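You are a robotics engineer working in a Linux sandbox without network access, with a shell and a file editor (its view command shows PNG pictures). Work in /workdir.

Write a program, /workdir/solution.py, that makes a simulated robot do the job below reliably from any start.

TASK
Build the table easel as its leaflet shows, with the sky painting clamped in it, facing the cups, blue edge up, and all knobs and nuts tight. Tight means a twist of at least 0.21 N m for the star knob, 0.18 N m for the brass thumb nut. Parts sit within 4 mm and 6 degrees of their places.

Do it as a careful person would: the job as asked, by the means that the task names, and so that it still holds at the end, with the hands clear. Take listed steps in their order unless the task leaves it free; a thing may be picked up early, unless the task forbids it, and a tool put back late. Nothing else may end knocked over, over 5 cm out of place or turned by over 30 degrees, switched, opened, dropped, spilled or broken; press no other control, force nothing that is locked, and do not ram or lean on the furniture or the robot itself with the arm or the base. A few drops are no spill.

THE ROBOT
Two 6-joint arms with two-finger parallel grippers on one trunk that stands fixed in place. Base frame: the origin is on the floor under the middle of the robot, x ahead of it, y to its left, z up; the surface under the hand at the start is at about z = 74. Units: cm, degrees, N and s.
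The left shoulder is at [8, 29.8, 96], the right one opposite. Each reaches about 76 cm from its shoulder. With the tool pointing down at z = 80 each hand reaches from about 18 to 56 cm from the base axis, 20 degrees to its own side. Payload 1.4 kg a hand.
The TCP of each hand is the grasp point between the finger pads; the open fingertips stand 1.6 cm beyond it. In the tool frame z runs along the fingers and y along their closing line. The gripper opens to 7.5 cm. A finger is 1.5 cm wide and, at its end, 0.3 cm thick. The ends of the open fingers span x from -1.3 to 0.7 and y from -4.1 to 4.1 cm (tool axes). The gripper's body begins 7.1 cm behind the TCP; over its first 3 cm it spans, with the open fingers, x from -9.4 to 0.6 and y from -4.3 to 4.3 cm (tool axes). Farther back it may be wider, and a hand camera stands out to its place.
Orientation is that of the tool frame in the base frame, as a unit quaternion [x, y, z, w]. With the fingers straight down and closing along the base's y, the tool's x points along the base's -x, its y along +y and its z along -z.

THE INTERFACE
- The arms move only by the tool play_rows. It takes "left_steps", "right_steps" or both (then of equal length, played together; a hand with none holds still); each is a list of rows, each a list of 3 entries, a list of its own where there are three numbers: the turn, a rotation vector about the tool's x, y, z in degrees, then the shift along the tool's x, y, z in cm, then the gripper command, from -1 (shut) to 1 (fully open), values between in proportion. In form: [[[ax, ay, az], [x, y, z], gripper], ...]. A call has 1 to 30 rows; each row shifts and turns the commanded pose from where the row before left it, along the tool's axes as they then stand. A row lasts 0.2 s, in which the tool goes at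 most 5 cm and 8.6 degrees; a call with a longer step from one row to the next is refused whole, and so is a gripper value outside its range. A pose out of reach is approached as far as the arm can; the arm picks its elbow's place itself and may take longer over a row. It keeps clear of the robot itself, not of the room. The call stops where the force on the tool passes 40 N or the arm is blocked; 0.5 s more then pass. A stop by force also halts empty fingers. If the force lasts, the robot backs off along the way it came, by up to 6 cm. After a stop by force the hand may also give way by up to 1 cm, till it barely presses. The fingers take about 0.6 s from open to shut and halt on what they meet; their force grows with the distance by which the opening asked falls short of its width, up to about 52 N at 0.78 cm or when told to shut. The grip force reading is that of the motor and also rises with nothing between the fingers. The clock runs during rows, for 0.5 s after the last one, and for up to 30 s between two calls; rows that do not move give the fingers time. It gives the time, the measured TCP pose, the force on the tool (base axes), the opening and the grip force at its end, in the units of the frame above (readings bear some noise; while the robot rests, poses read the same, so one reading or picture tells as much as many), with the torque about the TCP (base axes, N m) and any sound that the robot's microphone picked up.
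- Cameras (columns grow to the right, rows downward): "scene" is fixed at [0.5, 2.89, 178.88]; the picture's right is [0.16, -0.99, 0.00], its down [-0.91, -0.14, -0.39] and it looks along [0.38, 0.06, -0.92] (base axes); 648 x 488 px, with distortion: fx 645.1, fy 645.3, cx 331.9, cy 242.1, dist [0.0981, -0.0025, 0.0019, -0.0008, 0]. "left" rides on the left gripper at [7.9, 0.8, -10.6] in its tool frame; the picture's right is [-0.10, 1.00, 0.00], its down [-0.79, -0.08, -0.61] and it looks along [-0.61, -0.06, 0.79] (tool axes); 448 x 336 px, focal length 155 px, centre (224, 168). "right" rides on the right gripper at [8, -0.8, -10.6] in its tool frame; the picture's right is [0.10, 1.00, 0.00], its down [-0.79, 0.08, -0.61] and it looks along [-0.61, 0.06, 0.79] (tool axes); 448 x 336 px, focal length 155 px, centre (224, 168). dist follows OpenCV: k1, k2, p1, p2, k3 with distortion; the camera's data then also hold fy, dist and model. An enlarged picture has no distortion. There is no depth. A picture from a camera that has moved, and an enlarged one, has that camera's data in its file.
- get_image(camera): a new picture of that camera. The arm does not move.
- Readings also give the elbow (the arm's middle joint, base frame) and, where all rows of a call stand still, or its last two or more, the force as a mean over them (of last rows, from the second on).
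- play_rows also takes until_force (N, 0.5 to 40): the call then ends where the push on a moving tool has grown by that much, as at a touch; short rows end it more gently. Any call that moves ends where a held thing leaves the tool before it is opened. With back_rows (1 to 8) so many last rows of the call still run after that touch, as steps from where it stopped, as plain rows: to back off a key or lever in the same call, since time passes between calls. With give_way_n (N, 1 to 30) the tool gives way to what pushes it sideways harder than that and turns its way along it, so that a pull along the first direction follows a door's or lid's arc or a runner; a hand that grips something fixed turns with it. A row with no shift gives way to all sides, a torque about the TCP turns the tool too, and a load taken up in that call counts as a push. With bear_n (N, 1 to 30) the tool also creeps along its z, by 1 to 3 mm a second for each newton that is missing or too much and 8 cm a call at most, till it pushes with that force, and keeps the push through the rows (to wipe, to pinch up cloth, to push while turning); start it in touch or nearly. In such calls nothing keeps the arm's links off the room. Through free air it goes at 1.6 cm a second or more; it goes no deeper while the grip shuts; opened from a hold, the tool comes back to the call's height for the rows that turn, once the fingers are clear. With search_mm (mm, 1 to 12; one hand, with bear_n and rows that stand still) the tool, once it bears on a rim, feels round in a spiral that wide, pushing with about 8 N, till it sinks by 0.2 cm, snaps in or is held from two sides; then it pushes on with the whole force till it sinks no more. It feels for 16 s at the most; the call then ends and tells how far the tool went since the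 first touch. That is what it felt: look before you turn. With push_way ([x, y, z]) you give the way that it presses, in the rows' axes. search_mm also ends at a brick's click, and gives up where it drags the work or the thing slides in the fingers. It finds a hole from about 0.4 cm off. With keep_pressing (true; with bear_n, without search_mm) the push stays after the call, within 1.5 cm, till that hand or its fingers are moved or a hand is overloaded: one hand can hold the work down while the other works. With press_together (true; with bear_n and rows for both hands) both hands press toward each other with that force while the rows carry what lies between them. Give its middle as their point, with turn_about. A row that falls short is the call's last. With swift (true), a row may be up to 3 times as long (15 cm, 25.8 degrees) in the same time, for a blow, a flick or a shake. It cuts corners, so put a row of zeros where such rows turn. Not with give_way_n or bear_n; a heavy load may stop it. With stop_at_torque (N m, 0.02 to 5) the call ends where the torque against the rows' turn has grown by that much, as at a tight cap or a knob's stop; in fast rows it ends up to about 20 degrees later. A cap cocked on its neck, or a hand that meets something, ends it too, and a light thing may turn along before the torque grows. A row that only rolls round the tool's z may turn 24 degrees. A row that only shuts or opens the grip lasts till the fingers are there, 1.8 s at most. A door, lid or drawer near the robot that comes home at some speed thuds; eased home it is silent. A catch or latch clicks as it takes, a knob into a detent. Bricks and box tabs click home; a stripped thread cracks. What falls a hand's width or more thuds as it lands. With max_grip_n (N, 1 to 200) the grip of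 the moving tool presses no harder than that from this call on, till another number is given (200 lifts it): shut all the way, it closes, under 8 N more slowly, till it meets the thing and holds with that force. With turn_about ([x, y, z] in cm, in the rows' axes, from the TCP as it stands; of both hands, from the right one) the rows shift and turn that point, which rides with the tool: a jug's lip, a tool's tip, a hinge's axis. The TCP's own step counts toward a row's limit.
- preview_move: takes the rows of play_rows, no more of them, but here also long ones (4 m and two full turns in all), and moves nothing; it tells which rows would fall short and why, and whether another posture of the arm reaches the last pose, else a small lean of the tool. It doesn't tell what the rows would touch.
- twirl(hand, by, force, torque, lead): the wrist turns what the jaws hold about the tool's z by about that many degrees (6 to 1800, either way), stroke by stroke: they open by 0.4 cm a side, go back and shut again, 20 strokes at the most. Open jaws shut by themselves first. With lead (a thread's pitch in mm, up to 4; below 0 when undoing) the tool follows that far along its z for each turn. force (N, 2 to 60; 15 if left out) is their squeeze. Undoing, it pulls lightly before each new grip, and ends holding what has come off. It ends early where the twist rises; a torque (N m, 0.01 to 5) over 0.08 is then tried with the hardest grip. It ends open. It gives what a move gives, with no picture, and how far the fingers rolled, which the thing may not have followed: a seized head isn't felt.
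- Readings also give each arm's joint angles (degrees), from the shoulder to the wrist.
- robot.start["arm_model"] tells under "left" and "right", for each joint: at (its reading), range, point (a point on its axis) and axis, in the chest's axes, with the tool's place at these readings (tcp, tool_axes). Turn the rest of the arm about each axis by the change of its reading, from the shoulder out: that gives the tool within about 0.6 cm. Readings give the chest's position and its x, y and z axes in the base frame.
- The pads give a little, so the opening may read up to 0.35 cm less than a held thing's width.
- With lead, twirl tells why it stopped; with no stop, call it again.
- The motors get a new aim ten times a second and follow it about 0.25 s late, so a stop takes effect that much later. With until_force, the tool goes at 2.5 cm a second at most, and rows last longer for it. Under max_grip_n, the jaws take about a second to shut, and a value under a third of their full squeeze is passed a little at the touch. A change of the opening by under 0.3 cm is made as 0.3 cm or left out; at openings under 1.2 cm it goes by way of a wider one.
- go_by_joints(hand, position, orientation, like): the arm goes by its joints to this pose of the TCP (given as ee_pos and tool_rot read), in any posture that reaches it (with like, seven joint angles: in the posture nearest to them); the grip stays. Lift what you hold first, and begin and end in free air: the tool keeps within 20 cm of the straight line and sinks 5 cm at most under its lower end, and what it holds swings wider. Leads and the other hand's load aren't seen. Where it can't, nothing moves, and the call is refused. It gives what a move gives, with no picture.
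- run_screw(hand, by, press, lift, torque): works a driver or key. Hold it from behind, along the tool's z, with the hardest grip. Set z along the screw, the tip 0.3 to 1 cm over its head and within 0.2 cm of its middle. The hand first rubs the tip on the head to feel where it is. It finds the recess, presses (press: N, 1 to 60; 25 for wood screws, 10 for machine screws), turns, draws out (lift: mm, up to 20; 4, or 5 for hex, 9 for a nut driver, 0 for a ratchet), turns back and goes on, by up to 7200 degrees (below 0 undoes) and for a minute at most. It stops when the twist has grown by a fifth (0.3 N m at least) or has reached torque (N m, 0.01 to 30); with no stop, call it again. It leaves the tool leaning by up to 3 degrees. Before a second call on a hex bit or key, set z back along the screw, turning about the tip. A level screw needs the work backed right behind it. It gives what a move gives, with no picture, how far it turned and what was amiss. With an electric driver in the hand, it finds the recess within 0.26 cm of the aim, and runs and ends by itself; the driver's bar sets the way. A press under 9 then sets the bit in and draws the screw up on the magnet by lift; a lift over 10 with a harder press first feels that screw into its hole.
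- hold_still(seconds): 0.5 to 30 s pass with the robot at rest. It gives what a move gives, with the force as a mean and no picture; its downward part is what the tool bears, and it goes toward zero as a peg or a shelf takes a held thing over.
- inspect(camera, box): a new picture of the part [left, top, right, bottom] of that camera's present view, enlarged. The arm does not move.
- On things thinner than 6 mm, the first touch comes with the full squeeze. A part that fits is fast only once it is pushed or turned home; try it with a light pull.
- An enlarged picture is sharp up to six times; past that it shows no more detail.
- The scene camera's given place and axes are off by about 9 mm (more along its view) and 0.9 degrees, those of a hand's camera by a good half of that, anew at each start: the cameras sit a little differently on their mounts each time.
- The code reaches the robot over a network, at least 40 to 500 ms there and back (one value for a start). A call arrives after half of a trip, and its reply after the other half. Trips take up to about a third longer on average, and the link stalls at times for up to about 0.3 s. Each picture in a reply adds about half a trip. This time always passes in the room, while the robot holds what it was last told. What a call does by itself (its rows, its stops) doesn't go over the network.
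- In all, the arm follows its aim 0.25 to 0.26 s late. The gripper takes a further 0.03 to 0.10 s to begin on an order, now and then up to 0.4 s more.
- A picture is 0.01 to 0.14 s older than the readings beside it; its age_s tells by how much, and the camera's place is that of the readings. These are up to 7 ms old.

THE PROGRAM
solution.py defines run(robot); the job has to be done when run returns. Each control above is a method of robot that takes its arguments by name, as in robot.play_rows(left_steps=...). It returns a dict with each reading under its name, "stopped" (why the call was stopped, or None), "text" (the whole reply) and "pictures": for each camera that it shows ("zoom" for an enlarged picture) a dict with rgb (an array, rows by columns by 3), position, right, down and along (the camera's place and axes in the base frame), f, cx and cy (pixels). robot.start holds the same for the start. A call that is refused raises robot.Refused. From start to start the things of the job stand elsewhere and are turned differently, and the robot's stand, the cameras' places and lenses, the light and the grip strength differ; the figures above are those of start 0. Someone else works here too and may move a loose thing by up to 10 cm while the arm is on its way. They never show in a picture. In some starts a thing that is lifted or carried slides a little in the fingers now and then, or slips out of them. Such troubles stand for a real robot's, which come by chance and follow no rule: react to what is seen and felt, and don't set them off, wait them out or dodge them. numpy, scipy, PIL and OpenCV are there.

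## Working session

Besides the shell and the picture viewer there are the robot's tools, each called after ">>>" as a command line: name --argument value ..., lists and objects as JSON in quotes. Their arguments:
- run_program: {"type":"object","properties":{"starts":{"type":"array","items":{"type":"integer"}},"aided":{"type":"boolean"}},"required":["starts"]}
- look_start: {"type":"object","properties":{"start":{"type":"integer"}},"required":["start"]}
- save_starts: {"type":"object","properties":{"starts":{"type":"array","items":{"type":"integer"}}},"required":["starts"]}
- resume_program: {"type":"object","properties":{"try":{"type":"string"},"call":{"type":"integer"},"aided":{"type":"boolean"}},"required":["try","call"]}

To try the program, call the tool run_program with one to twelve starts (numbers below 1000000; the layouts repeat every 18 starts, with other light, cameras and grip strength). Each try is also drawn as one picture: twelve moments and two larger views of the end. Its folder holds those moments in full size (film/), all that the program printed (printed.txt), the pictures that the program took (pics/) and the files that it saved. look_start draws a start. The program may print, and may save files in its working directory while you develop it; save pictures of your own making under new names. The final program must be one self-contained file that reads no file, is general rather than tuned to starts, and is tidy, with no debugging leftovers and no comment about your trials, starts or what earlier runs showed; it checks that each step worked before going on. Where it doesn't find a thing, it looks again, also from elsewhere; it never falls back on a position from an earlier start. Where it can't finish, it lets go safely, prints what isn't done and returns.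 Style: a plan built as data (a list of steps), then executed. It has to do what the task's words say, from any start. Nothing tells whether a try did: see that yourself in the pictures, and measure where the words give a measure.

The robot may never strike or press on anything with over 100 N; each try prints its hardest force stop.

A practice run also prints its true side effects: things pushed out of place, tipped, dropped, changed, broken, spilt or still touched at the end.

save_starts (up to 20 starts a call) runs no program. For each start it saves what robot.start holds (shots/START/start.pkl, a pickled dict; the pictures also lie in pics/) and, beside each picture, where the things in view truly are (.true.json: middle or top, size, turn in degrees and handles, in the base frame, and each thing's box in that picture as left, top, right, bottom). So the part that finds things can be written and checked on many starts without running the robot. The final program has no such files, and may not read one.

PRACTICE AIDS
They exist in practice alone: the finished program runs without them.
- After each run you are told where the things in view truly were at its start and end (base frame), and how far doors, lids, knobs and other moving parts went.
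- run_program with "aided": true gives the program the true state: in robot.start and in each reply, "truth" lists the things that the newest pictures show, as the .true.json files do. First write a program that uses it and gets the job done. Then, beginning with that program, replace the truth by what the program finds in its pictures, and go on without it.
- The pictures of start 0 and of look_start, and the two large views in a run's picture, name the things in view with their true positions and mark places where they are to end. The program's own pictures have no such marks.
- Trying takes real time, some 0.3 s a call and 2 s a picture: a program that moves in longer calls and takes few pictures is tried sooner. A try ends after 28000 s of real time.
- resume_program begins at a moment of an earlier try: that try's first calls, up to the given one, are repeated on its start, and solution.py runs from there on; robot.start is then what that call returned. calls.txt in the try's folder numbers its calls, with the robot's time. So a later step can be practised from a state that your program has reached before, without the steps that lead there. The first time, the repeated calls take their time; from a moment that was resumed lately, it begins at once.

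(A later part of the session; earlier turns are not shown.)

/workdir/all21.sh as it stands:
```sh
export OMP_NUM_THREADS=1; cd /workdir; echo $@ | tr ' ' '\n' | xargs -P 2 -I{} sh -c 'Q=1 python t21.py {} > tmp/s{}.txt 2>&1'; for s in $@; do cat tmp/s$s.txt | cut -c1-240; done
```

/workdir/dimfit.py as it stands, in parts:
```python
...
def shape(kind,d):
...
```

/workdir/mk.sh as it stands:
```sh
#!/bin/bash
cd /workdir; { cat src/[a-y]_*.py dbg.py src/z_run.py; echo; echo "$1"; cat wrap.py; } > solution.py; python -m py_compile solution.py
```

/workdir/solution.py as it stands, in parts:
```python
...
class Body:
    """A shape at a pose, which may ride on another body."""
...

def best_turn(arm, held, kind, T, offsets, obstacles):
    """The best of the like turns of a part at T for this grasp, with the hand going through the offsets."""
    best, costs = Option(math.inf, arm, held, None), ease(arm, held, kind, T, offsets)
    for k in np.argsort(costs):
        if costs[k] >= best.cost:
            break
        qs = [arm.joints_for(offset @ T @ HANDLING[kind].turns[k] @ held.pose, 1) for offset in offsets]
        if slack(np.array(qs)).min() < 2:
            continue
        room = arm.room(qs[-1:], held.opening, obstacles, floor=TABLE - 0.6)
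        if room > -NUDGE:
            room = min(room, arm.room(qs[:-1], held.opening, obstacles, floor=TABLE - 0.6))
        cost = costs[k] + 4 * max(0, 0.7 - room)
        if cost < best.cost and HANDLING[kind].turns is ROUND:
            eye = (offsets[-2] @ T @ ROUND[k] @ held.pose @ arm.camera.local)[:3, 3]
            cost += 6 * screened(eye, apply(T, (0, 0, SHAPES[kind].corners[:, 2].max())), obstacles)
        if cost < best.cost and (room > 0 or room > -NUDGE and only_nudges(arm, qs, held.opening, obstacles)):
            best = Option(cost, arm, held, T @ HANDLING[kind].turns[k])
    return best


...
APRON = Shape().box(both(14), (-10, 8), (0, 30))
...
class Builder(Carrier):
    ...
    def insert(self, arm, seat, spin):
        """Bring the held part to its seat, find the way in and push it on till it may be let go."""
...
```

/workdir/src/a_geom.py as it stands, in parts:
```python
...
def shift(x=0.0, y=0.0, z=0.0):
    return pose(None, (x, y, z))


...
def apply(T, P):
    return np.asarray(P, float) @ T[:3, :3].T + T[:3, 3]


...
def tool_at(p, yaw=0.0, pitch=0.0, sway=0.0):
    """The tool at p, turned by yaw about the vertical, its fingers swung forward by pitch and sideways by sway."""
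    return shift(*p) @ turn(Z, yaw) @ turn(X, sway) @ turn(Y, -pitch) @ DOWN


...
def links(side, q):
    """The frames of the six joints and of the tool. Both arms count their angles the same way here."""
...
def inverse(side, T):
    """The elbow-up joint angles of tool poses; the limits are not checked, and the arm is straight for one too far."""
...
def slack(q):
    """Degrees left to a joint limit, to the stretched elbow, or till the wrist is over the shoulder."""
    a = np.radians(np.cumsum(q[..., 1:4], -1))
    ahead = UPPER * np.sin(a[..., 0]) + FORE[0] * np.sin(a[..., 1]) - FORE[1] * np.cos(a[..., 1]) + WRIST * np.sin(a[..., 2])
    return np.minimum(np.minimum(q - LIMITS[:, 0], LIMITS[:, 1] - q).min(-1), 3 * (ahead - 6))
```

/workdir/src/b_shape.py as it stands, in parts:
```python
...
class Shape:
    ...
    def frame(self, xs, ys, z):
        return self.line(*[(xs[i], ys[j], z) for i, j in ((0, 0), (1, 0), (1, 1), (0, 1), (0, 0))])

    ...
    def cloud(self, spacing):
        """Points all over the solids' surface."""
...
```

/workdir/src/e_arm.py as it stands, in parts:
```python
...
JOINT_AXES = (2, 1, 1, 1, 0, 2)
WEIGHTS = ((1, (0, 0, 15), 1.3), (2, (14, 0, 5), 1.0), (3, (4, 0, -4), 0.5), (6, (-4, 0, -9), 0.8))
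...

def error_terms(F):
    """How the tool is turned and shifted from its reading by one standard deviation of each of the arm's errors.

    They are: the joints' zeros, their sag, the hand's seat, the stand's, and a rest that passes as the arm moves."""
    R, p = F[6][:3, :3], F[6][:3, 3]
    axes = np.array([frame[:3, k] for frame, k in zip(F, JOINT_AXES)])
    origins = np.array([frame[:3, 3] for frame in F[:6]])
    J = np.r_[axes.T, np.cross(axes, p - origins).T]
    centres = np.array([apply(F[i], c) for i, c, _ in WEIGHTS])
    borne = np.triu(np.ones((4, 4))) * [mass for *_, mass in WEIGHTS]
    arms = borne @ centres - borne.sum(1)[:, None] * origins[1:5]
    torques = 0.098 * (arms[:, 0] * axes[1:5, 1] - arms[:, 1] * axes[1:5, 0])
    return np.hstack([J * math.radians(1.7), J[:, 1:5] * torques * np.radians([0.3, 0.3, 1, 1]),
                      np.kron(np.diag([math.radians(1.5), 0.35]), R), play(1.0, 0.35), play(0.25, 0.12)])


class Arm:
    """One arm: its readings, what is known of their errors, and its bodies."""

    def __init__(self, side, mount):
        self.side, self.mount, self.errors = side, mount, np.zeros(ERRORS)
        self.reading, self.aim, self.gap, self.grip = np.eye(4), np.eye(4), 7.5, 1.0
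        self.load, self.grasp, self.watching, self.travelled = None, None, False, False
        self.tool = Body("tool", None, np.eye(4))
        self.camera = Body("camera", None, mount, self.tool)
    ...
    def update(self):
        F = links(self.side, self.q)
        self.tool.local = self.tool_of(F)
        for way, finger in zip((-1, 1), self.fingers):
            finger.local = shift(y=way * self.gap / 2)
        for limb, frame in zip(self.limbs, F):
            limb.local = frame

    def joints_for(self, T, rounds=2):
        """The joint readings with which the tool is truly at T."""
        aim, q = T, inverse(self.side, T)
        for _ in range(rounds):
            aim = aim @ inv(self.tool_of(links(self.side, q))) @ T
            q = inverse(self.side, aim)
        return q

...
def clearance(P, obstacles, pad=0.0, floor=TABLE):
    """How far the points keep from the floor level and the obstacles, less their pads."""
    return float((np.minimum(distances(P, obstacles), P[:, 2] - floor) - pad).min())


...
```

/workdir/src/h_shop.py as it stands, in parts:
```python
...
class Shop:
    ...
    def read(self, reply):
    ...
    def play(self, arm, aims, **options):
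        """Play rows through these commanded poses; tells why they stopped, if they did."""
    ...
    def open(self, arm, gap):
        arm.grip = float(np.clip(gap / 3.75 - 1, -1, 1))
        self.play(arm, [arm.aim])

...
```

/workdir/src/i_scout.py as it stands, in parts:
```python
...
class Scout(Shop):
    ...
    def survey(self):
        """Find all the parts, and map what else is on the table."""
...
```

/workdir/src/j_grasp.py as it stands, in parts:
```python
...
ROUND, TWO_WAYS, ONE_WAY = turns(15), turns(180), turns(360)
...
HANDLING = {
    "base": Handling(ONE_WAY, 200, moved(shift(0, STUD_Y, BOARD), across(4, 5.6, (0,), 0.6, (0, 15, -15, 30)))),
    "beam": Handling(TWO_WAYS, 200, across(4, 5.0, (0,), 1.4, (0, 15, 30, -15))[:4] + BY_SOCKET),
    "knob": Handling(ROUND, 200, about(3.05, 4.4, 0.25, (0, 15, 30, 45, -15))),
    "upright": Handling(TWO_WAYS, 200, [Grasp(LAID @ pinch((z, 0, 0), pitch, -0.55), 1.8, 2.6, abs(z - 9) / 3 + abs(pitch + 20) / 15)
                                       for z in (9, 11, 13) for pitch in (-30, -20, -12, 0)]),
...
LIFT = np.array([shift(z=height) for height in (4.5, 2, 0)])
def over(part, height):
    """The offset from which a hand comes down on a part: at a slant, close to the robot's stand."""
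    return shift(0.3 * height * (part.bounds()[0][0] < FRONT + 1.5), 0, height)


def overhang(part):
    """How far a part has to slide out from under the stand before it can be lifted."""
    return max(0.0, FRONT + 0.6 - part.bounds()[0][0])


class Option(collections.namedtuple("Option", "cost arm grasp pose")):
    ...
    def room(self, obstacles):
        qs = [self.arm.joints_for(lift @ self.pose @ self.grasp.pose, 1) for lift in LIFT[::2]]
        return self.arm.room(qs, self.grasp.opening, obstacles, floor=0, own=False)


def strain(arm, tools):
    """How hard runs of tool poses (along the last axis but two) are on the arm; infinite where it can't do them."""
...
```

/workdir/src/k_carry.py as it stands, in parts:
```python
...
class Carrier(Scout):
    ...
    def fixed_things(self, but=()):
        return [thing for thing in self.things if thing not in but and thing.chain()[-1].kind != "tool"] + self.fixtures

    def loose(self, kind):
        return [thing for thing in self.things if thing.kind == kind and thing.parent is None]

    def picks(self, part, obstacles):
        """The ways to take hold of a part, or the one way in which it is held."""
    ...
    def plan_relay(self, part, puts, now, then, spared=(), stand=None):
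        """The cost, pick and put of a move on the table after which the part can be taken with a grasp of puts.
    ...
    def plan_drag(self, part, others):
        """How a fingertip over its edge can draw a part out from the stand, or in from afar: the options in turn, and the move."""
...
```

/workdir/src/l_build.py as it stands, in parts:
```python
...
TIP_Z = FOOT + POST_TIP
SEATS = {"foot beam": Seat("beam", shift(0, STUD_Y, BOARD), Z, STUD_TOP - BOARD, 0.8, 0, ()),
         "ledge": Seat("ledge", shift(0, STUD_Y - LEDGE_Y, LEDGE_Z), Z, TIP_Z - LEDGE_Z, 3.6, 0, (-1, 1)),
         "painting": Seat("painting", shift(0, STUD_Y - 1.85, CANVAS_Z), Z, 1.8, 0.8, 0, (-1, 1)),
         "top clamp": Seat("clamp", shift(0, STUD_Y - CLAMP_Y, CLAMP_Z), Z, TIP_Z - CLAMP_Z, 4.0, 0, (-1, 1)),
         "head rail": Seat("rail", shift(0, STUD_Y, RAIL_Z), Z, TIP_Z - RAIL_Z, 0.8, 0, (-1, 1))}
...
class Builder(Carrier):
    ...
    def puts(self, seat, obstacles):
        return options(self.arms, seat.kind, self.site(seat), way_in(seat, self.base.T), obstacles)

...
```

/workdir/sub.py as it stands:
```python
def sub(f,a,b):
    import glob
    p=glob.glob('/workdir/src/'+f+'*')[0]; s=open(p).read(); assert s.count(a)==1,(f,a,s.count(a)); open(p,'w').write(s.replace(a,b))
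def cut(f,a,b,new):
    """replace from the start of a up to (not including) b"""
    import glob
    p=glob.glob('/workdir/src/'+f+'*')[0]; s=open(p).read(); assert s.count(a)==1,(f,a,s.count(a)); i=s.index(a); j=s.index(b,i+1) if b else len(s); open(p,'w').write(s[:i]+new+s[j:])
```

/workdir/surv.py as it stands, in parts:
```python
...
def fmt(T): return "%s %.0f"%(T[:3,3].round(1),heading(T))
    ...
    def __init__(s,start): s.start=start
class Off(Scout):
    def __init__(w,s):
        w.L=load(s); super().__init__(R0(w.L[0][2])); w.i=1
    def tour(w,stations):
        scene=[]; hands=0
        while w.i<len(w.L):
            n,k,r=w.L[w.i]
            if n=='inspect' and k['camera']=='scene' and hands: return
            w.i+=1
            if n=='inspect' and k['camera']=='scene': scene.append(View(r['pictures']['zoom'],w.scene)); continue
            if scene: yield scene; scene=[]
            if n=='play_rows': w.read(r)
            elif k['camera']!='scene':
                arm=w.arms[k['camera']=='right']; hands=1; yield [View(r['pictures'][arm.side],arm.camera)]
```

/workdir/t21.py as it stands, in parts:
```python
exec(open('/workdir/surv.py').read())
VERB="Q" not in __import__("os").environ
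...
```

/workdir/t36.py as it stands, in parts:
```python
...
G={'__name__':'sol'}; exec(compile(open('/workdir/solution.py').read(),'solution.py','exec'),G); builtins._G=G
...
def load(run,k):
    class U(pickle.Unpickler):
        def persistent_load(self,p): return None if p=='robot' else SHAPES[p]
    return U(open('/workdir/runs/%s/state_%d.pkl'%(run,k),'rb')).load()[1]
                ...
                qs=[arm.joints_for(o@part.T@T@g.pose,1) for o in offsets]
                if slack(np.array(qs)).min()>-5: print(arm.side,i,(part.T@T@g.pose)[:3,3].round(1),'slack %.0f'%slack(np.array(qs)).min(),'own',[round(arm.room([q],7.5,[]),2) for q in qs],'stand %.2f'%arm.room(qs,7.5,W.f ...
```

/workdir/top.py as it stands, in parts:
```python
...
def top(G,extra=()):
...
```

```bash
cd /workdir; cat > ed9.py <<'EOF'
exec(open('sub.py').read())
cut('e_','def error_terms(F):','class Arm:','''def joint_rates(F):
    """How each joint turns and shifts the tool, in columns."""
    axes = np.array([frame[:3, k] for frame, k in zip(F, JOINT_AXES)])
    return np.r_[axes.T, np.cross(axes, [F[6][:3, 3] - frame[:3, 3] for frame in F[:6]]).T]


# The joints' zeros are off, most so at the wrist, but the tool's place reads about right when it hangs straight ahead.
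ZEROS = np.radians([1.0, 1.0, 1.0, 2.8, 2.0, 1.7])
AHEAD = joint_rates(links("left", inverse("left", tool_at((33, 29.8, 88))))) * np.repeat([0, 1], 3)[:, None]


def error_terms(F):
    """How the tool is turned and shifted from its reading by one standard deviation of each of the arm's errors.

    They are: the joints' zeros, their sag, the hand's seat, the stand's, and a rest that passes as the arm moves."""
    J = joint_rates(F)
    centres = np.array([apply(F[i], c) for i, c, _ in WEIGHTS])
    borne = np.triu(np.ones((4, 4))) * [mass for *_, mass in WEIGHTS]
    arms = borne @ centres - borne.sum(1)[:, None] * [frame[:3, 3] for frame in F[1:5]]
    torques = 0.098 * (arms[:, 0] * J[1, 1:5] - arms[:, 1] * J[0, 1:5])
    return np.hstack([(J - AHEAD) * ZEROS, J[:, 1:5] * torques * np.radians([0.3, 0.3, 1, 1]),
                      np.kron(np.diag([math.radians(1.5), 0.35]), F[6][:3, :3]), play(1.0, 0.35), play(0.25, 0.12)])


''')
EOF
python ed9.py; sed -i 's/    print(s,.%.0fs.%(time.time()-t),out,/    print(s,"%.0fs"%(time.time()-t),"err",[round(np.linalg.norm(a.errors),1) for a in w.arms],"sup %.2f"%min(pooled(w.supports([v],w.things)) for v in sights),out,/' t21.py; grep -n "def start_truth" -A12 dev.py | head -20; ./all21.sh 126 137 133 90
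```

```text
39:def start_truth(s):
40-    T={}
41-    for c in ['scene','left','right']:
42-        for t in json.load(open(f'/workdir/shots/{s%18}/pics/000_{c}.true.json'))['things']: T[(t['name'],tuple(t['centre']))]=t
43-    return [Body(NAMES[t['name']],SHAPES[NAMES[t['name']]],truth_pose(t)) for t in T.values()]
44-def read_pose(r,h): return pose(Rotation.from_quat(r[h+'_tool_rot']).as_matrix(),r[h+'_ee_pos'])
45-def plot(xs,ys,xr=None,yr=None,size=(220,220),title='',colors=None,line=False):
46-    xs,ys=np.asarray(xs,float),np.asarray(ys,float); xr=xr or (xs.min(),xs.max()); yr=yr or (ys.min(),ys.max())
47-    im=np.full((size[1],size[0],3),255,np.uint8); f=lambda x,y:(int((x-xr[0])/(xr[1]-xr[0]+1e-9)*(size[0]-1)),int((yr[1]-y)/(yr[1]-yr[0]+1e-9)*(size[1]-1)))
48-    cv2.line(im,f(xr[0],0),f(xr[1],0),(180,180,180)); cv2.line(im,f(0,yr[0]),f(0,yr[1]),(180,180,180)); cv2.rectangle(im,(0,0),(size[0]-1,size[1]-1),(0,0,0))
49-    for i,(x,y) in enumerate(zip(xs,ys)):
50-        cv2.circle(im,f(x,y),2,colors[i] if colors is not None else (0,0,200),-1)
51-        if line and i: cv2.line(im,f(xs[i-1],ys[i-1]),f(x,y),(0,0,200))
126 44s err [np.float64(1.9), np.float64(2.6)] sup 0.75 ['gauge [0.  0.1] 0.2 1.001 stand 0.0'] ba 1.15 be 1.07 le 1.04 cl 1.13 up 1.15 ra 1.10 pa 1.08 cu 0.80 kn 0.81 nu 0.91 pe 0.89
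137 62s err [np.float64(2.7), np.float64(2.1)] sup 0.81 ['gauge [ 0.1 -0. ] -0.2 1.000 stand 0.0'] ba 1.16 be 1.04 le 1.06 cl 1.12 up 1.18 ra 1.13 pa 1.16 cu 0.84 kn 1.03 nu 0.98 pe 0.97
133 61s err [np.float64(2.5), np.float64(2.3)] sup 0.85 ['gauge [-0.  0.] 0.0 1.002 stand -0.0'] ba 1.09 be 1.09 le 1.11 cl 1.14 up 1.18 ra 1.19 pa 1.13 cu 0.93 kn 0.92 nu 0.73 pe 0.81
90 54s err [np.float64(1.8), np.float64(2.5)] sup 0.78 ['gauge [ 0.1 -0.1] -0.1 1.001 stand 0.1'] ba 1.13 be 0.96 le 1.04 cl 1.17 up 1.03 ra 1.10 pa 1.15 cu 0.89 kn 1.00 nu 0.79 pe 0.83
```

```bash
cd /workdir; (./all21.sh 36 37 38 39 40 41 42 43 44 45 46 47 48 49 50 51 52 53 56 62 63 66 57 61 65 72 75 79 83 92 94 96 100 110 112 114 118 127 129 131 132 136 > tmp/allsurv.txt 2>&1 &) ; cat > t42.py <<'EOF'
exec(open('/workdir/surv.py').read().replace('class Off(Scout)','class Off(Builder)'))
import pickle
s=int(sys.argv[1]); W=Off(s); W.survey()
part=W.loose('beam')[0]; print(fmt(part.T),fmt(W.fixtures[0].T),overhang(part))
slide = [shift(overhang(part), 0, height) for height in (4.5, 0.4) if overhang(part)]
offsets = np.array(slide+[over(part, lift[2, 3]) for lift in LIFT]); obs=W.fixed_things([part]); puts=W.puts(SEATS['foot beam'],obs)
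if slide: print('slide room',clearance(apply(slide[1] @ part.T, part.shape.cloud(1.0)), [body for body in obs if body.kind in HANDLING], floor=0))
for arm in W.arms:
    for i,g in list(enumerate(HANDLING['beam'].grasps))[4:]:
        for T in TWO_WAYS:
            qs=[arm.joints_for(o@part.T@T@g.pose,1) for o in offsets]
            if slack(np.array(qs)).min()>-5: print(arm.side,i,(part.T@T@g.pose)[:3,3].round(1),'slack %.0f'%slack(np.array(qs)).min(),'own',[round(arm.room([q],7.5,[]),2) for q in qs],'stand %.2f'%arm.room(qs,7.5,W.fixtures[:1],own=False),'all %.2f'%arm.room(qs,7.5,obs,own=False),'strain %.1f'%strain(arm,offsets@part.T@T@g.pose),(arm,g) in puts, [(b.kind,round(arm.room(qs,7.5,[b],own=False),2)) for b in obs if arm.room(qs,7.5,[b],own=False)<0.3])
print(W.picks(part,obs)); print(W.plan_drag(part,obs))
EOF
python t42.py 137 | sed 's/np.float64//g'; python top.py 11:0 >/dev/null
```

```text
[18.2 13.3 74. ] 92 [ 0.   0.1 -0. ] -0 1.0981467808710512
slide room 1.219590834199352
left 4 [18.1  4.3 78.4] slack 21 own [(-2.13), (-3.7), (-2.13), (-3.51), (-3.69)] stand -3.64 all -3.64 strain 2.2 True [('robot', -3.64)]
left 4 [18.2 22.3 78.4] slack 26 own [(1.2), (1.44), (1.45), (0.74), (0.49)] stand 1.00 all 0.73 strain 0.2 True []
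left 5 [18.   4.3 78.5] slack 24 own [(-2.34), (-3.69), (-2.33), (-3.67), (-3.69)] stand -3.65 all -3.65 strain 1.7 True [('robot', -3.65)]
left 5 [18.3 22.3 78.5] slack 29 own [(1.16), (1.49), (1.41), (0.71), (0.65)] stand 1.05 all 0.79 strain 0.2 True []
left 6 [17.9  4.3 78.5] slack 26 own [(-2.56), (-3.69), (-2.55), (-3.69), (-3.7)] stand -3.64 all -3.64 strain 1.3 True [('robot', -3.64)]
left 6 [18.4 22.3 78.5] slack 33 own [(1.11), (1.55), (1.37), (0.66), (0.66)] stand 1.14 all 0.83 strain 0.2 True []
left 7 [17.8  4.3 78.6] slack 30 own [(-2.94), (-3.7), (-2.94), (-3.69), (-3.7)] stand -3.66 all -3.66 strain 1.0 True [('robot', -3.66)]
left 7 [18.5 22.3 78.6] slack 38 own [(1.04), (1.61), (1.29), (0.59), (0.68)] stand 1.28 all 0.89 strain 0.2 True []
left 8 [17.5 22.2 78.4] slack 0 own [(-2.26), (-3.69), (-2.25), (-3.51), (-3.68)] stand -3.62 all -3.62 strain inf False [('robot', -3.62)]
left 8 [18.9  4.3 78.4] slack 44 own [(1.45), (1.7), (1.71), (0.97), (0.63)] stand 1.68 all 1.68 strain 0.4 False []
left 9 [17.4 22.2 78.5] slack -1 own [(-2.45), (-3.69), (-2.44), (-3.68), (-3.7)] stand -3.65 all -3.65 strain inf False [('robot', -3.65)]
left 9 [18.9  4.3 78.5] slack 41 own [(1.45), (1.7), (1.71), (0.97), (0.74)] stand 1.76 all 1.76 strain 0.4 False []
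left 10 [17.3 22.2 78.5] slack -2 own [(-2.69), (-3.69), (-2.67), (-3.69), (-3.7)] stand -3.65 all -3.65 strain inf False [('robot', -3.65)]
left 10 [19.   4.3 78.5] slack 39 own [(1.45), (1.61), (1.71), (0.98), (0.77)] stand 1.85 all 1.83 strain 0.4 False []
left 11 [17.2 22.2 78.6] slack -2 own [(-3.16), (-3.7), (-3.16), (-3.69), (-3.68)] stand -3.66 all -3.66 strain inf False [('robot', -3.66)]
left 11 [19.2  4.3 78.6] slack 34 own [(1.45), (1.51), (1.7), (0.97), (0.91)] stand 1.78 all 1.41 strain 0.4 False []
right 4 [18.1  4.3 78.4] slack 13 own [(-1.87), (-3.69), (-1.87), (-3.7), (-3.69)] stand -3.65 all -3.65 strain 2.4 False [('robot', -3.65)]
right 5 [18.   4.3 78.5] slack 14 own [(-2.07), (-3.7), (-2.07), (-3.68), (-3.7)] stand -3.63 all -3.63 strain 2.0 False [('robot', -3.63)]
right 6 [17.9  4.3 78.5] slack 16 own [(-2.29), (-3.7), (-2.29), (-3.7), (-3.69)] stand -3.65 all -3.65 strain 1.7 False [('robot', -3.65)]
right 7 [17.8  4.3 78.6] slack 19 own [(-2.87), (-3.7), (-2.87), (-3.7), (-3.7)] stand -3.65 all -3.65 strain 1.4 False [('robot', -3.65)]
right 8 [17.5 22.2 78.4] slack 7 own [(-2.3), (-3.7), (-2.16), (-3.69), (-3.7)] stand -3.65 all -3.65 strain 5.2 False [('robot', -3.65)]
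right 8 [18.9  4.3 78.4] slack 32 own [(1.32), (1.54), (1.57), (0.82), (0.49)] stand 1.53 all 1.53 strain 0.4 False []
right 9 [17.4 22.2 78.5] slack 11 own [(-2.44), (-3.67), (-2.31), (-3.66), (-3.7)] stand -3.63 all -3.63 strain 3.9 False [('robot', -3.63)]
right 9 [18.9  4.3 78.5] slack 29 own [(1.3), (1.45), (1.56), (0.81), (0.51)] stand 1.63 all 1.63 strain 0.4 False []
right 10 [17.3 22.2 78.5] slack 13 own [(-2.59), (-3.69), (-2.45), (-3.7), (-3.69)] stand -3.65 all -3.65 strain 3.1 False [('robot', -3.65)]
right 10 [19.   4.3 78.5] slack 26 own [(1.29), (1.31), (1.54), (0.8), (0.6)] stand 1.73 all 1.73 strain 0.7 False []
right 11 [17.2 22.2 78.6] slack 16 own [(-2.84), (-3.7), (-2.75), (-3.7), (-3.7)] stand -3.65 all -3.65 strain 2.4 True [('robot', -3.65)]
right 11 [19.2  4.3 78.6] slack 20 own [(1.27), (1.29), (1.52), (0.78), (0.72)] stand 1.67 all 1.48 strain 1.4 True []
{(<__main__.Arm object at 0x7f735cb016a0>, <__main__.Grasp object at 0x7f735cb00ad0>): Option(cost=(1.0059248504147678), arm=<__main__.Arm object at 0x7f735cb016a0>, grasp=<__main__.Grasp object at 0x7f735cb00ad0>, pose=array([[ 0.04,  1.  ,  0.  , 18.18],
       [-1.  ,  0.04,  0.  , 13.29],
       [ 0.  ,  0.  ,  1.  , 74.  ],
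       [ 0.  ,  0.  ,  0.  ,  1.  ]])), (<__main__.Arm object at 0x7f735cb016a0>, <__main__.Grasp object at 0x7f735d25f110>): Option(cost=(0.3655384627507491), arm=<__main__.Arm object at 0x7f735cb016a0>, grasp=<__main__.Grasp object at 0x7f735d25f110>, pose=array([[ 0.04,  1.  ,  0.  , 18.18],
       [-1.  ,  0.04,  0.  , 13.29],
       [ 0.  ,  0.  ,  1.  , 74.  ],
       [ 0.  ,  0.  ,  0.  ,  1.  ]])), (<__main__.Arm object at 0x7f735cb016a0>, <__main__.Grasp object at 0x7f735d25f390>): Option(cost=(0.3350185372580227), arm=<__main__.Arm object at 0x7f735cb016a0>, grasp=<__main__.Grasp object at 0x7f735d25f390>, pose=array([[ 0.04,  1.  ,  0.  , 18.18],
       [-1.  ,  0.04,  0.  , 13.29],
       [ 0.  ,  0.  ,  1.  , 74.  ],
       [ 0.  ,  0.  ,  0.  ,  1.  ]])), (<__main__.Arm object at 0x7f735cb016a0>, <__main__.Grasp object at 0x7f735d2da3f0>): Option(cost=(0.6179404318436028), arm=<__main__.Arm object at 0x7f735cb016a0>, grasp=<__main__.Grasp object at 0x7f735d2da3f0>, pose=array([[ 0.04,  1.  ,  0.  , 18.18],
       [-1.  ,  0.04,  0.  , 13.29],
       [ 0.  ,  0.  ,  1.  , 74.  ],
       [ 0.  ,  0.  ,  0.  ,  1.  ]])), (<__main__.Arm object at 0x7f735cb016a0>, <__main__.Grasp object at 0x7f735d2da650>): Option(cost=(0.6226398168178611), arm=<__main__.Arm object at 0x7f735cb016a0>, grasp=<__main__.Grasp object at 0x7f735d2da650>, pose=array([[ 0.04,  1.  ,  0.  , 18.18],
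       [-1.  ,  0.04,  0.  , 13.29],
       [ 0.  ,  0.  ,  1.  , 74.  ],
       [ 0.  ,  0.  ,  0.  ,  1.  ]])), (<__main__.Arm object at 0x7f735cb016a0>, <__main__.Grasp object at 0x7f735d27e0f0>): Option(cost=(0.3785563891202508), arm=<__main__.Arm object at 0x7f735cb016a0>, grasp=<__main__.Grasp object at 0x7f735d27e0f0>, pose=array([[ 0.04,  1.  ,  0.  , 18.18],
       [-1.  ,  0.04,  0.  , 13.29],
       [ 0.  ,  0.  ,  1.  , 74.  ],
       [ 0.  ,  0.  ,  0.  ,  1.  ]])), (<__main__.Arm object at 0x7f735cb016a0>, <__main__.Grasp object at 0x7f735d2b1e10>): Option(cost=(0.3993726292011847), arm=<__main__.Arm object at 0x7f735cb016a0>, grasp=<__main__.Grasp object at 0x7f735d2b1e10>, pose=array([[ 0.04,  1.  ,  0.  , 18.18],
       [-1.  ,  0.04,  0.  , 13.29],
       [ 0.  ,  0.  ,  1.  , 74.  ],
       [ 0.  ,  0.  ,  0.  ,  1.  ]])), (<__main__.Arm object at 0x7f735cb016a0>, <__main__.Grasp object at 0x7f735d2b1f20>): Option(cost=(0.43732170843974366), arm=<__main__.Arm object at 0x7f735cb016a0>, grasp=<__main__.Grasp object at 0x7f735d2b1f20>, pose=array([[ 0.04,  1.  ,  0.  , 18.18],
       [-1.  ,  0.04,  0.  , 13.29],
       [ 0.  ,  0.  ,  1.  , 74.  ],
       [ 0.  ,  0.  ,  0.  ,  1.  ]])), (<__main__.Arm object at 0x7f735d25fc50>, <__main__.Grasp object at 0x7f735d2da650>): Option(cost=(1.2098346492741678), arm=<__main__.Arm object at 0x7f735d25fc50>, grasp=<__main__.Grasp object at 0x7f735d2da650>, pose=array([[ 0.04,  1.  ,  0.  , 18.18],
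       [-1.  ,  0.04,  0.  , 13.29],
       [ 0.  ,  0.  ,  1.  , 74.  ],
       [ 0.  ,  0.  ,  0.  ,  1.  ]])), (<__main__.Arm object at 0x7f735d25fc50>, <__main__.Grasp object at 0x7f735d27e0f0>): Option(cost=(1.1910574529786642), arm=<__main__.Arm object at 0x7f735d25fc50>, grasp=<__main__.Grasp object at 0x7f735d27e0f0>, pose=array([[ 0.04,  1.  ,  0.  , 18.18],
       [-1.  ,  0.04,  0.  , 13.29],
       [ 0.  ,  0.  ,  1.  , 74.  ],
       [ 0.  ,  0.  ,  0.  ,  1.  ]])), (<__main__.Arm object at 0x7f735d25fc50>, <__main__.Grasp object at 0x7f735d2b1e10>): Option(cost=(1.0729445654607548), arm=<__main__.Arm object at 0x7f735d25fc50>, grasp=<__main__.Grasp object at 0x7f735d2b1e10>, pose=array([[ 0.04,  1.  ,  0.  , 18.18],
       [-1.  ,  0.04,  0.  , 13.29],
       [ 0.  ,  0.  ,  1.  , 74.  ],
       [ 0.  ,  0.  ,  0.  ,  1.  ]])), (<__main__.Arm object at 0x7f735d25fc50>, <__main__.Grasp object at 0x7f735d2b1f20>): Option(cost=(1.3876143395864544), arm=<__main__.Arm object at 0x7f735d25fc50>, grasp=<__main__.Grasp object at 0x7f735d2b1f20>, pose=array([[ 0.04,  1.  ,  0.  , 18.18],
       [-1.  ,  0.04,  0.  , 13.29],
       [ 0.  ,  0.  ,  1.  , 74.  ],
       [ 0.  ,  0.  ,  0.  ,  1.  ]]))}
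([], None)
```

```bash
cd /workdir; ./mk.sh; grep -E "place" runs/041_start127/log.txt | cut -c1-200; cat top.py | head -40; cat > t43.py <<'EOF'
from t36 import *
import top
for k in (9,16):
    W=load('041_start127',k)
    for a in W.arms: a.errors[:]=0; a.update()
    part=W.loose('clamp')[0]; seat=SEATS['top clamp']; now=W.fixed_things()
    idx=lambda o:[(a.side[0],HANDLING['clamp'].grasps.index(g),round(v.cost,1)) for (a,g),v in o.items()]
    print(fmt(part.T),'picks',idx(W.picks(part,now))); puts=W.puts(seat,W.fixed_things([part])); print('puts',idx(puts)); print(W.plan_relay(part,puts,now,now)[0])
G['W']=W; os.chdir('/workdir'); top.top(G)
EOF
python t43.py | sed 's/np.float64//g'
```

```text
 775 #352 place [38. 10. 74.] [  0.   0. -70.] 59.8 89.5 [ 5.6  2.   2.8 10.7 12.  11.1 13.3  3.1  0.6 11.6  2.7  1.6] []
 775 #352 place [40. 10. 74.] [  0.   0. -60.] 64.0 88.7 [ 7.   3.5  2.8  8.1 11.8 10.  12.8  2.3  0.6 11.5  1.9  1.4] []
 775 #352 place [40. 16. 74.] [  0.   0. -60.] 70.0 98.2 [ 6.2  4.9  2.8 10.9 12.  21.2  3.1  2.1  0.6 11.6] ['upright']
 775 #352 place [42. 10. 74.] [  0.   0. -70.] 70.7 91.1 [ 4.9  4.3  2.7 12.9 12.  22.3 13.3] []
 775 #352 place [36. 12. 74.] [  0.   0. -80.] 72.1 89.9 [ 4.5  4.3  2.7 17.1 15.1 12.8  6.1  4.5  0.6 11.5] []
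 775 #352 place [40. 10. 74.] [  0.   0. -80.] 72.7 97.6 [ 4.4  2.8  2.6 16.5 14.  12.5 13.6  6.1  0.6 11.5] []
 775 #352 place [40. 14. 74.] [  0.   0. -50.] 73.0 98.2 [ 7.9  4.8  2.8  6.1 12.1 20.7  5.8  1.8  0.6 11.5] ['upright']
 775 #352 place [42. -2. 74.] [  0.   0. -70.] 73.0 89.5 [ 6.5  3.1  2.8  9.3 11.7  9.7 13.2  6.4  0.6  1.1  1.8  1.4] ['clamp']
 775 #352 place [38. 14. 74.] [  0.   0. -70.] 73.2 89.2 [ 5.   4.3  2.7 14.8 13.  12.3  6.   3.6  0.6  2.2  2.4] ['upright']
 775 #352 place [40.  2. 74.] [  0.   0. -60.] 74.0 84.3 [ 8.   5.   2.8  5.9 11.6  9.8 12.9  2.5  0.6  1.2  1.9  1.3] ['clamp']
 775 #352 place [36.  8. 74.] [  0.   0. -80.] 74.3 88.4 [ 4.9  2.5  2.8 17.1 12.8 12.1 13.4] ['rail']
 775 #352 place [44. -4. 74.] [  0.   0. -60.] 76.0 85.4 [ 8.   5.1  3.7  6.  11.5  9.5 13.1  4.8] ['clamp']
 775 #352 place [40. 20. 74.] [  0.   0. -50.] 79.6 87.7 [ 7.8 12.1  2.8  8.7 11.9 10.8] ['upright', 'upright']
 775 #352 place [40. -4. 74.] [  0.   0. -60.] 79.8 86.5 [ 8.3  5.3  4.2  5.7 11.5  9.5 13. ] ['clamp', 'rail']
 775 #352 place [34.  2. 74.] [  0.   0. -90.] 80.6 91.8 [ 4.6  2.  17.9 18.  12.6 11.9] ['rail']
 775 #352 place [36. 10. 74.] [  0.   0. -90.] 80.7 91.9 [ 4.5  5.   4.1 16.7 18.6 22.5 10.2] []
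 775 #352 place [44. 16. 74.] [  0.   0. -60.] 81.1 104.0 [11.9 11.8  2.7 12.4 11.9 22. ] ['upright']
 775 #352 place [40.  4. 74.] [  0.   0. -50.] 81.3 inf [] ['clamp']
"""top.py layout[:upto] ... : top views of the fake world when the run has ended"""
import sys,os,cv2,numpy as np
import fake
def top(G,extra=()):
    w=G['W']; S=6; im=np.full((85*S,135*S,3),235,np.uint8)
    def px(P): return np.c_[(65-P[:,1])*S,(85-P[:,0])*S].astype(np.int32)
    h=w.clutter.filled.sum(2)
    for (i,j) in np.argwhere(w.clutter.table>0):
        p=px(w.clutter.GRID[i,j][None])[0]; c=(215,235,215) if h[i,j]==0 else (int(255-h[i,j]*6),int(170-h[i,j]*6),int(170-h[i,j]*6))
        cv2.rectangle(im,tuple(int(x) for x in p-S//2),tuple(int(x) for x in p+S//2),c,-1)
    for b in w.fixtures[:1]+w.things+[b for a in w.arms for b in a.bodies()]+list(extra):
        for *_,c in b.shape.solids:
            cv2.polylines(im,[cv2.convexHull(px(G['apply'](b.T,c)))],True,(150,150,150) if b.kind in('robot','lens') else (0,0,160) if b.parent is None else (0,110,0),1,cv2.LINE_AA)
        if b.kind not in('robot','lens') and b.parent is None: cv2.putText(im,b.kind,tuple(int(x) for x in px(b.T[None,:3,3])[0]),0,.4,(0,0,0),1)
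    for y in range(-60,61,20): cv2.putText(im,str(y),((65-y)*S,12),0,.4,(0,0,0),1)
    for x in range(20,81,20): cv2.putText(im,str(x),(0,(85-x)*S),0,.4,(0,0,0),1)
    return im
if __name__=='__main__':
    code=open('/workdir/solution.py').read(); ims=[]
    for a in sys.argv[1:]:
        s,*u=a.split(':'); os.environ['UPTO']=u[0] if u else '99'; G=fake.run(int(s),code); ims.append(top(G)); cv2.putText(ims[-1],a,(20,60),0,1,(0,0,0),2)
    if len(ims)%2: ims.append(ims[0]*0)
    cv2.imwrite('/workdir/tmp/a.png',np.vstack([np.hstack(ims[k:k+2]) for k in range(0,len(ims),2)]))
[ 45.22 -21.    74.  ] [  -0.    -0.  -164.9] picks [('r', 16, (0.0)), ('r', 17, (0.0)), ('r', 18, (0.3)), ('r', 20, (0.0)), ('r', 21, (0.0)), ('r', 22, (0.0)), ('r', 23, (0.0)), ('r', 24, (0.0)), ('r', 25, (0.0)), ('r', 26, (0.0)), ('r', 27, (0.4)), ('r', 28, (0.0)), ('r', 29, (2.5)), ('r', 30, (0.0))]
puts [('l', 2, (1.4)), ('l', 3, (0.3)), ('l', 6, (1.0)), ('l', 7, (0.4)), ('l', 10, (0.8)), ('l', 11, (0.4)), ('l', 14, (2.5)), ('l', 15, (0.3))]
7.667884492366932
[ 45.21 -21.03  74.  ] [  -0.    -0.  -164.9] picks [('r', 16, (0.0)), ('r', 17, (0.0)), ('r', 18, (0.4)), ('r', 20, (0.0)), ('r', 21, (0.3)), ('r', 22, (0.0)), ('r', 23, (0.0)), ('r', 24, (0.0)), ('r', 25, (0.1)), ('r', 26, (0.0)), ('r', 27, (0.4)), ('r', 28, (0.0)), ('r', 29, (0.0)), ('r', 30, (0.0))]
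puts [('l', 2, (1.4)), ('l', 6, (0.9)), ('l', 7, (0.4)), ('l', 10, (0.8)), ('l', 11, (0.4)), ('l', 14, (2.5)), ('l', 15, (0.3))]
7.658316111770373
```

```bash
cd /workdir; sed -i "s#open('/workdir/solution.py').read()#open(os.environ.get('SRC','/workdir/solution.py')).read()#" t36.py; cat > t43.py <<'EOF'
from t36 import *
for k in (16,):
    W=load('041_start127',k)
    part=W.loose('clamp')[0]; seat=SEATS['top clamp']; now=W.fixed_things()
    idx=lambda o:[(a.side[0],HANDLING['clamp'].grasps.index(g),round(v.cost,1)) for (a,g),v in o.items()]
    print(fmt(part.T),'picks',idx(W.picks(part,now))); puts=W.puts(seat,W.fixed_things([part])); print('puts',idx(puts))
    bt=G['best_turn']; L=[]
    def spy(arm,held,kind,T,off,obs):
        o=bt(arm,held,kind,T,off,obs); L.append((arm.side[0],HANDLING[kind].grasps.index(held),fmt(T),o.cost)); return o
    G['best_turn']=spy
    print(W.plan_relay(part,puts,now,now)[0])
    for l in L[64:][:24]: print(l)
    print(len(L))
EOF
SRC=/workdir/runs/041_start127/solution.py python t43.py | sed 's/np.float64//g'; cat tmp/allsurv.txt
```

```text
[ 45.21 -21.03  74.  ] [  -0.    -0.  -164.9] picks [('r', 16, (0.0)), ('r', 17, (0.0)), ('r', 18, (0.4)), ('r', 20, (0.0)), ('r', 21, (0.3)), ('r', 22, (0.0)), ('r', 23, (0.0)), ('r', 24, (0.0)), ('r', 25, (0.1)), ('r', 26, (0.0)), ('r', 27, (0.4)), ('r', 28, (0.0)), ('r', 29, (0.0)), ('r', 30, (0.0))]
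puts [('l', 2, (1.4)), ('l', 6, (0.9)), ('l', 7, (0.4)), ('l', 10, (0.8)), ('l', 11, (0.4)), ('l', 14, (2.5)), ('l', 15, (0.3))]
inf
('r', 17, '[ 48. -21.  74.] [  0.   0. -60.]', (2.149069913475739))
('l', 7, '[ 48. -21.  74.] [  0.   0. -60.]', inf)
('r', 17, '[ 51. -21.  74.] [  0.   0. -75.]', (0.4403658567830358))
('l', 7, '[ 51. -21.  74.] [  0.   0. -75.]', inf)
68
```

```bash
cd /workdir; cat >> t43.py <<'EOF'
os.chdir('/workdir'); sys.path.insert(0,'/workdir'); import top; G['W']=W
cv2.imwrite('/workdir/tmp/a.png',top.top(G,[Body('lens',APRON,W.base.T)]))
EOF
SRC=/workdir/runs/041_start127/solution.py python t43.py >/dev/null
```

```text
(no output)
```

View /workdir/tmp/a.png

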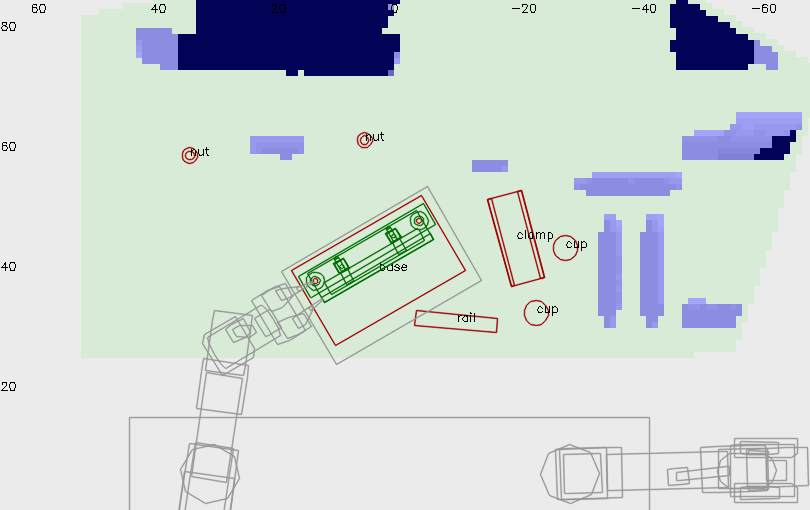

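```bash
cd /workdir; cat fake.py; cat tmp/s3[6-9].txt tmp/s4?.txt 2>/dev/null | sed 's/np.float64//g' | cut -c1-220
```

```text
"""python fake.py layouts... : runs solution.py on a kinematic robot whose world is the program's own model"""
import sys,os,pickle,json,time,re,numpy as np
def run(s,code):
    os.makedirs('/workdir/tmp/fake%d'%s,exist_ok=True); os.chdir('/workdir/tmp/fake%d'%s)
    G={'__name__':'sol'}; exec(compile(code,'solution.py','exec'),G); G['truths']=lambda *a:[]
    R=G['Rotation']
    class Fake:
        Refused=type('Refused',(Exception,),{})
        def __init__(f):
            f.start=pickle.load(open('/workdir/shots/%d/start.pkl'%s,'rb'))
            f.r={k:v for k,v in f.start.items() if k not in('pictures','truth')}; f.T={h:G['read_pose'](f.start,h) for h in('left','right')}; f.n=0; f.pics=0
        def play_rows(f,**k):
            G['_C'][0]+=1; f.r['stopped']=None; f.r['text']=''; m=3 if k.get('swift') else 1; f.r['time']+=.8; W=G['W']
            for h in f.T:
                rows=k.get(h+'_steps',[]); assert len(rows)<=30
                if 'stop_at_torque' in k and rows and min(W.out_of(G['SEATS'][n],p) for n,p in W.seated.items() if p.parent.kind=='tool')<0.03:
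                    f.r['stopped']='torque'; rows=rows[:2]
                for a,b,g in rows:
                    assert np.linalg.norm(a)<8.61*m and np.linalg.norm(b)<5*m,(a,b)
                    f.T[h]=f.T[h]@G['twist'](np.r_[np.radians(a),b]); f.r[h+'_finger_gap']=3.75*(1+g) if g>-1 else W.__dict__.get('width',0); f.r['time']+=.2
                    q=G['inverse'](h,f.T[h])
                    if G['slack'](q)<-1: G['say']('LIMIT',h,q.round())
                f.r[h+'_ee_pos']=f.T[h][:3,3].round(4).tolist(); f.r[h+'_tool_rot']=R.from_matrix(f.T[h][:3,:3]).as_quat().tolist()
            return dict(f.r)
    F=Fake(); B=G['Builder']; clasp=B.clasp; opn=B.open
    def begin(robot): G['W']=B(robot); return G['W']
    def checkpoint(w,k,step): G['say']('STEP',k,step[0],step[1] if len(step)>1 and isinstance(step[1],str) else '','cpu %.0f'%(time.process_time()-c)); return k<=int(os.environ.get('UPTO',99))
    G['begin']=begin; G['checkpoint']=checkpoint
    def fclasp(self,arm,part,held,*a,**k): self.width=held.width; return clasp(self,arm,part,held,*a,**k)
    def fopen(self,arm,gap): self.width=0; return opn(self,arm,gap)
    def shoot(*a,**k): F.pics+=1
    def survey(w):
        parts,clutter=pickle.load(open('/workdir/tmp/world%d.pkl'%s,'rb'))
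        for b,(kind,T) in zip(w.parts,parts): b.local=T; w.things.append(b); w.doubt.reset(b,G['LYING'])
        w.clutter=G['Clutter'].__new__(G['Clutter']); w.clutter.__dict__.update(clutter); w.fixtures[1:]=[G['Body']('clutter',w.clutter,np.eye(4))]
        for arm in w.arms: w.park(arm)
    rel=B.release
    def frel(self,arm,parent,T,doubt):
        part=arm.load; rel(self,arm,parent,T,doubt)
        if part.kind=='upright' and parent: part.local[2,3]=G['FOOT']
    B.release=frel
    B.find_again=lambda *a:None; B.bottomed=lambda *a:True; B.clasp=fclasp; B.open=fopen; B.shoot=shoot; B.survey=survey
    B.supports=lambda self,views,bodies,across=False:{b:(1.0,100) for b in bodies}
    B.study=lambda self,views,targets=None,**k:{t:(1.0,100) for t in self.things}
    if os.path.exists('/workdir/hook.py'): exec(open('/workdir/hook.py').read(),G)
    t=time.time(); c=time.process_time(); G['run'](F); G['_LOG'].close()
    L=open('log.txt').read().split('\n'); print('==',s,'%.0fs'%(time.time()-t),'sim %.0f pics %d calls %d'%(F.r['time'],F.pics,G['_C'][0]))
    keep=os.environ.get('K','TROUBLE|Error|File|LIMIT')
    print('\n'.join(l[:170] for l in L if re.search(keep,l) and '  play' not in l and 'turned' not in l),flush=True)
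    return G
if __name__=='__main__':
    code=open('/workdir/solution.py').read()
    for s in sys.argv[1:]: G=run(int(s),code)
36 not found: cup
36 150s err [(2.2), (2.4)] sup 0.83 ['gauge [0.1 0.1] -0.1 1.002 stand 0.1', 'cup MISSING'] ba 1.22 be 1.07 le 1.04 cl 1.11 up 1.11 ra 1.03 pa 1.15 cu 0.37 kn 0.89 nu 0.89 pe 0.97
37 82s err [(2.7), (1.4)] sup 0.85 ['gauge [0.  0.1] 0.3 1.001 stand 0.1'] ba 1.04 be 1.18 le 1.16 cl 1.15 up 1.02 ra 1.09 pa 1.13 cu 1.02 kn 0.98 nu 0.87 pe 0.87
38 77s err [(1.6), (1.5)] sup 0.82 ['gauge [ 0.  -0.1] -0.0 1.004 stand -0.0'] ba 1.08 be 1.05 le 1.09 cl 1.12 up 1.14 ra 1.21 pa 1.15 cu 0.95 kn 0.79 nu 0.82 pe 0.85
41 54s ['gauge [-0.7 -0.2] -0.5 1.001 stand -0.7'] ba 1.09 be 1.09 le 1.12 cl 1.15 up 1.18 ra 1.02 pa 1.06 cu 0.86 kn 0.87 nu 0.66 pe 0.81
42 44s ['gauge [ 0.4 -0. ] -0.0 1.001 stand 0.4'] ba 1.07 be 1.05 le 1.06 cl 1.04 up 1.14 ra 1.03 pa 1.14 cu 0.80 kn 0.92 nu 0.86 pe 0.80
43 69s ['gauge [ 0.9 -0.1] -0.2 1.004 stand 0.9'] ba 1.03 be 0.70 le 1.02 cl 0.91 up 1.14 ra 0.82 pa 0.92 cu 0.77 kn 0.82 nu 0.75 pe 0.74
44 57s ['gauge [-1.5 -0.3] -0.4 1.001 stand 0.4'] ba 1.02 be 1.01 le 1.08 cl 0.98 up 1.19 ra 0.92 pa 0.93 cu 0.86 kn 0.93 nu 0.79 pe 0.87
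45 49s ['gauge [0. 0.] -0.0 1.001 stand 0.0'] ba 1.20 be 1.09 le 1.13 cl 1.18 up 1.07 ra 1.08 pa 1.13 cu 0.96 kn 1.00 nu 0.77 pe 0.83
46 47s ['gauge [-0.2 -0.2] -0.4 1.002 stand -0.1'] ba 1.02 be 1.15 le 1.16 cl 1.13 up 1.07 ra 1.03 pa 1.06 cu 1.04 kn 1.06 nu 0.83 pe 0.91
47 55s ['gauge [-1.   0.7] 0.6 1.000 stand 0.1'] ba 0.98 be 1.03 le 1.07 cl 1.03 up 1.17 ra 1.04 pa 1.06 cu 1.00 kn 0.82 nu 0.86 pe 0.82
48 46s ['gauge [-0.2 -0.2] -0.2 1.002 stand -0.2'] ba 1.14 be 1.17 le 0.99 cl 1.14 up 1.15 ra 1.18 pa 1.15 cu 0.89 kn 0.98 nu 1.00 pe 1.02
49 37s ['gauge [ 0.  -0.2] -0.1 1.001 stand 0.0'] ba 1.07 be 1.17 le 1.08 cl 1.18 up 1.20 ra 1.21 pa 1.12 cu 0.92 kn 0.98 nu 0.86 pe 0.80
```

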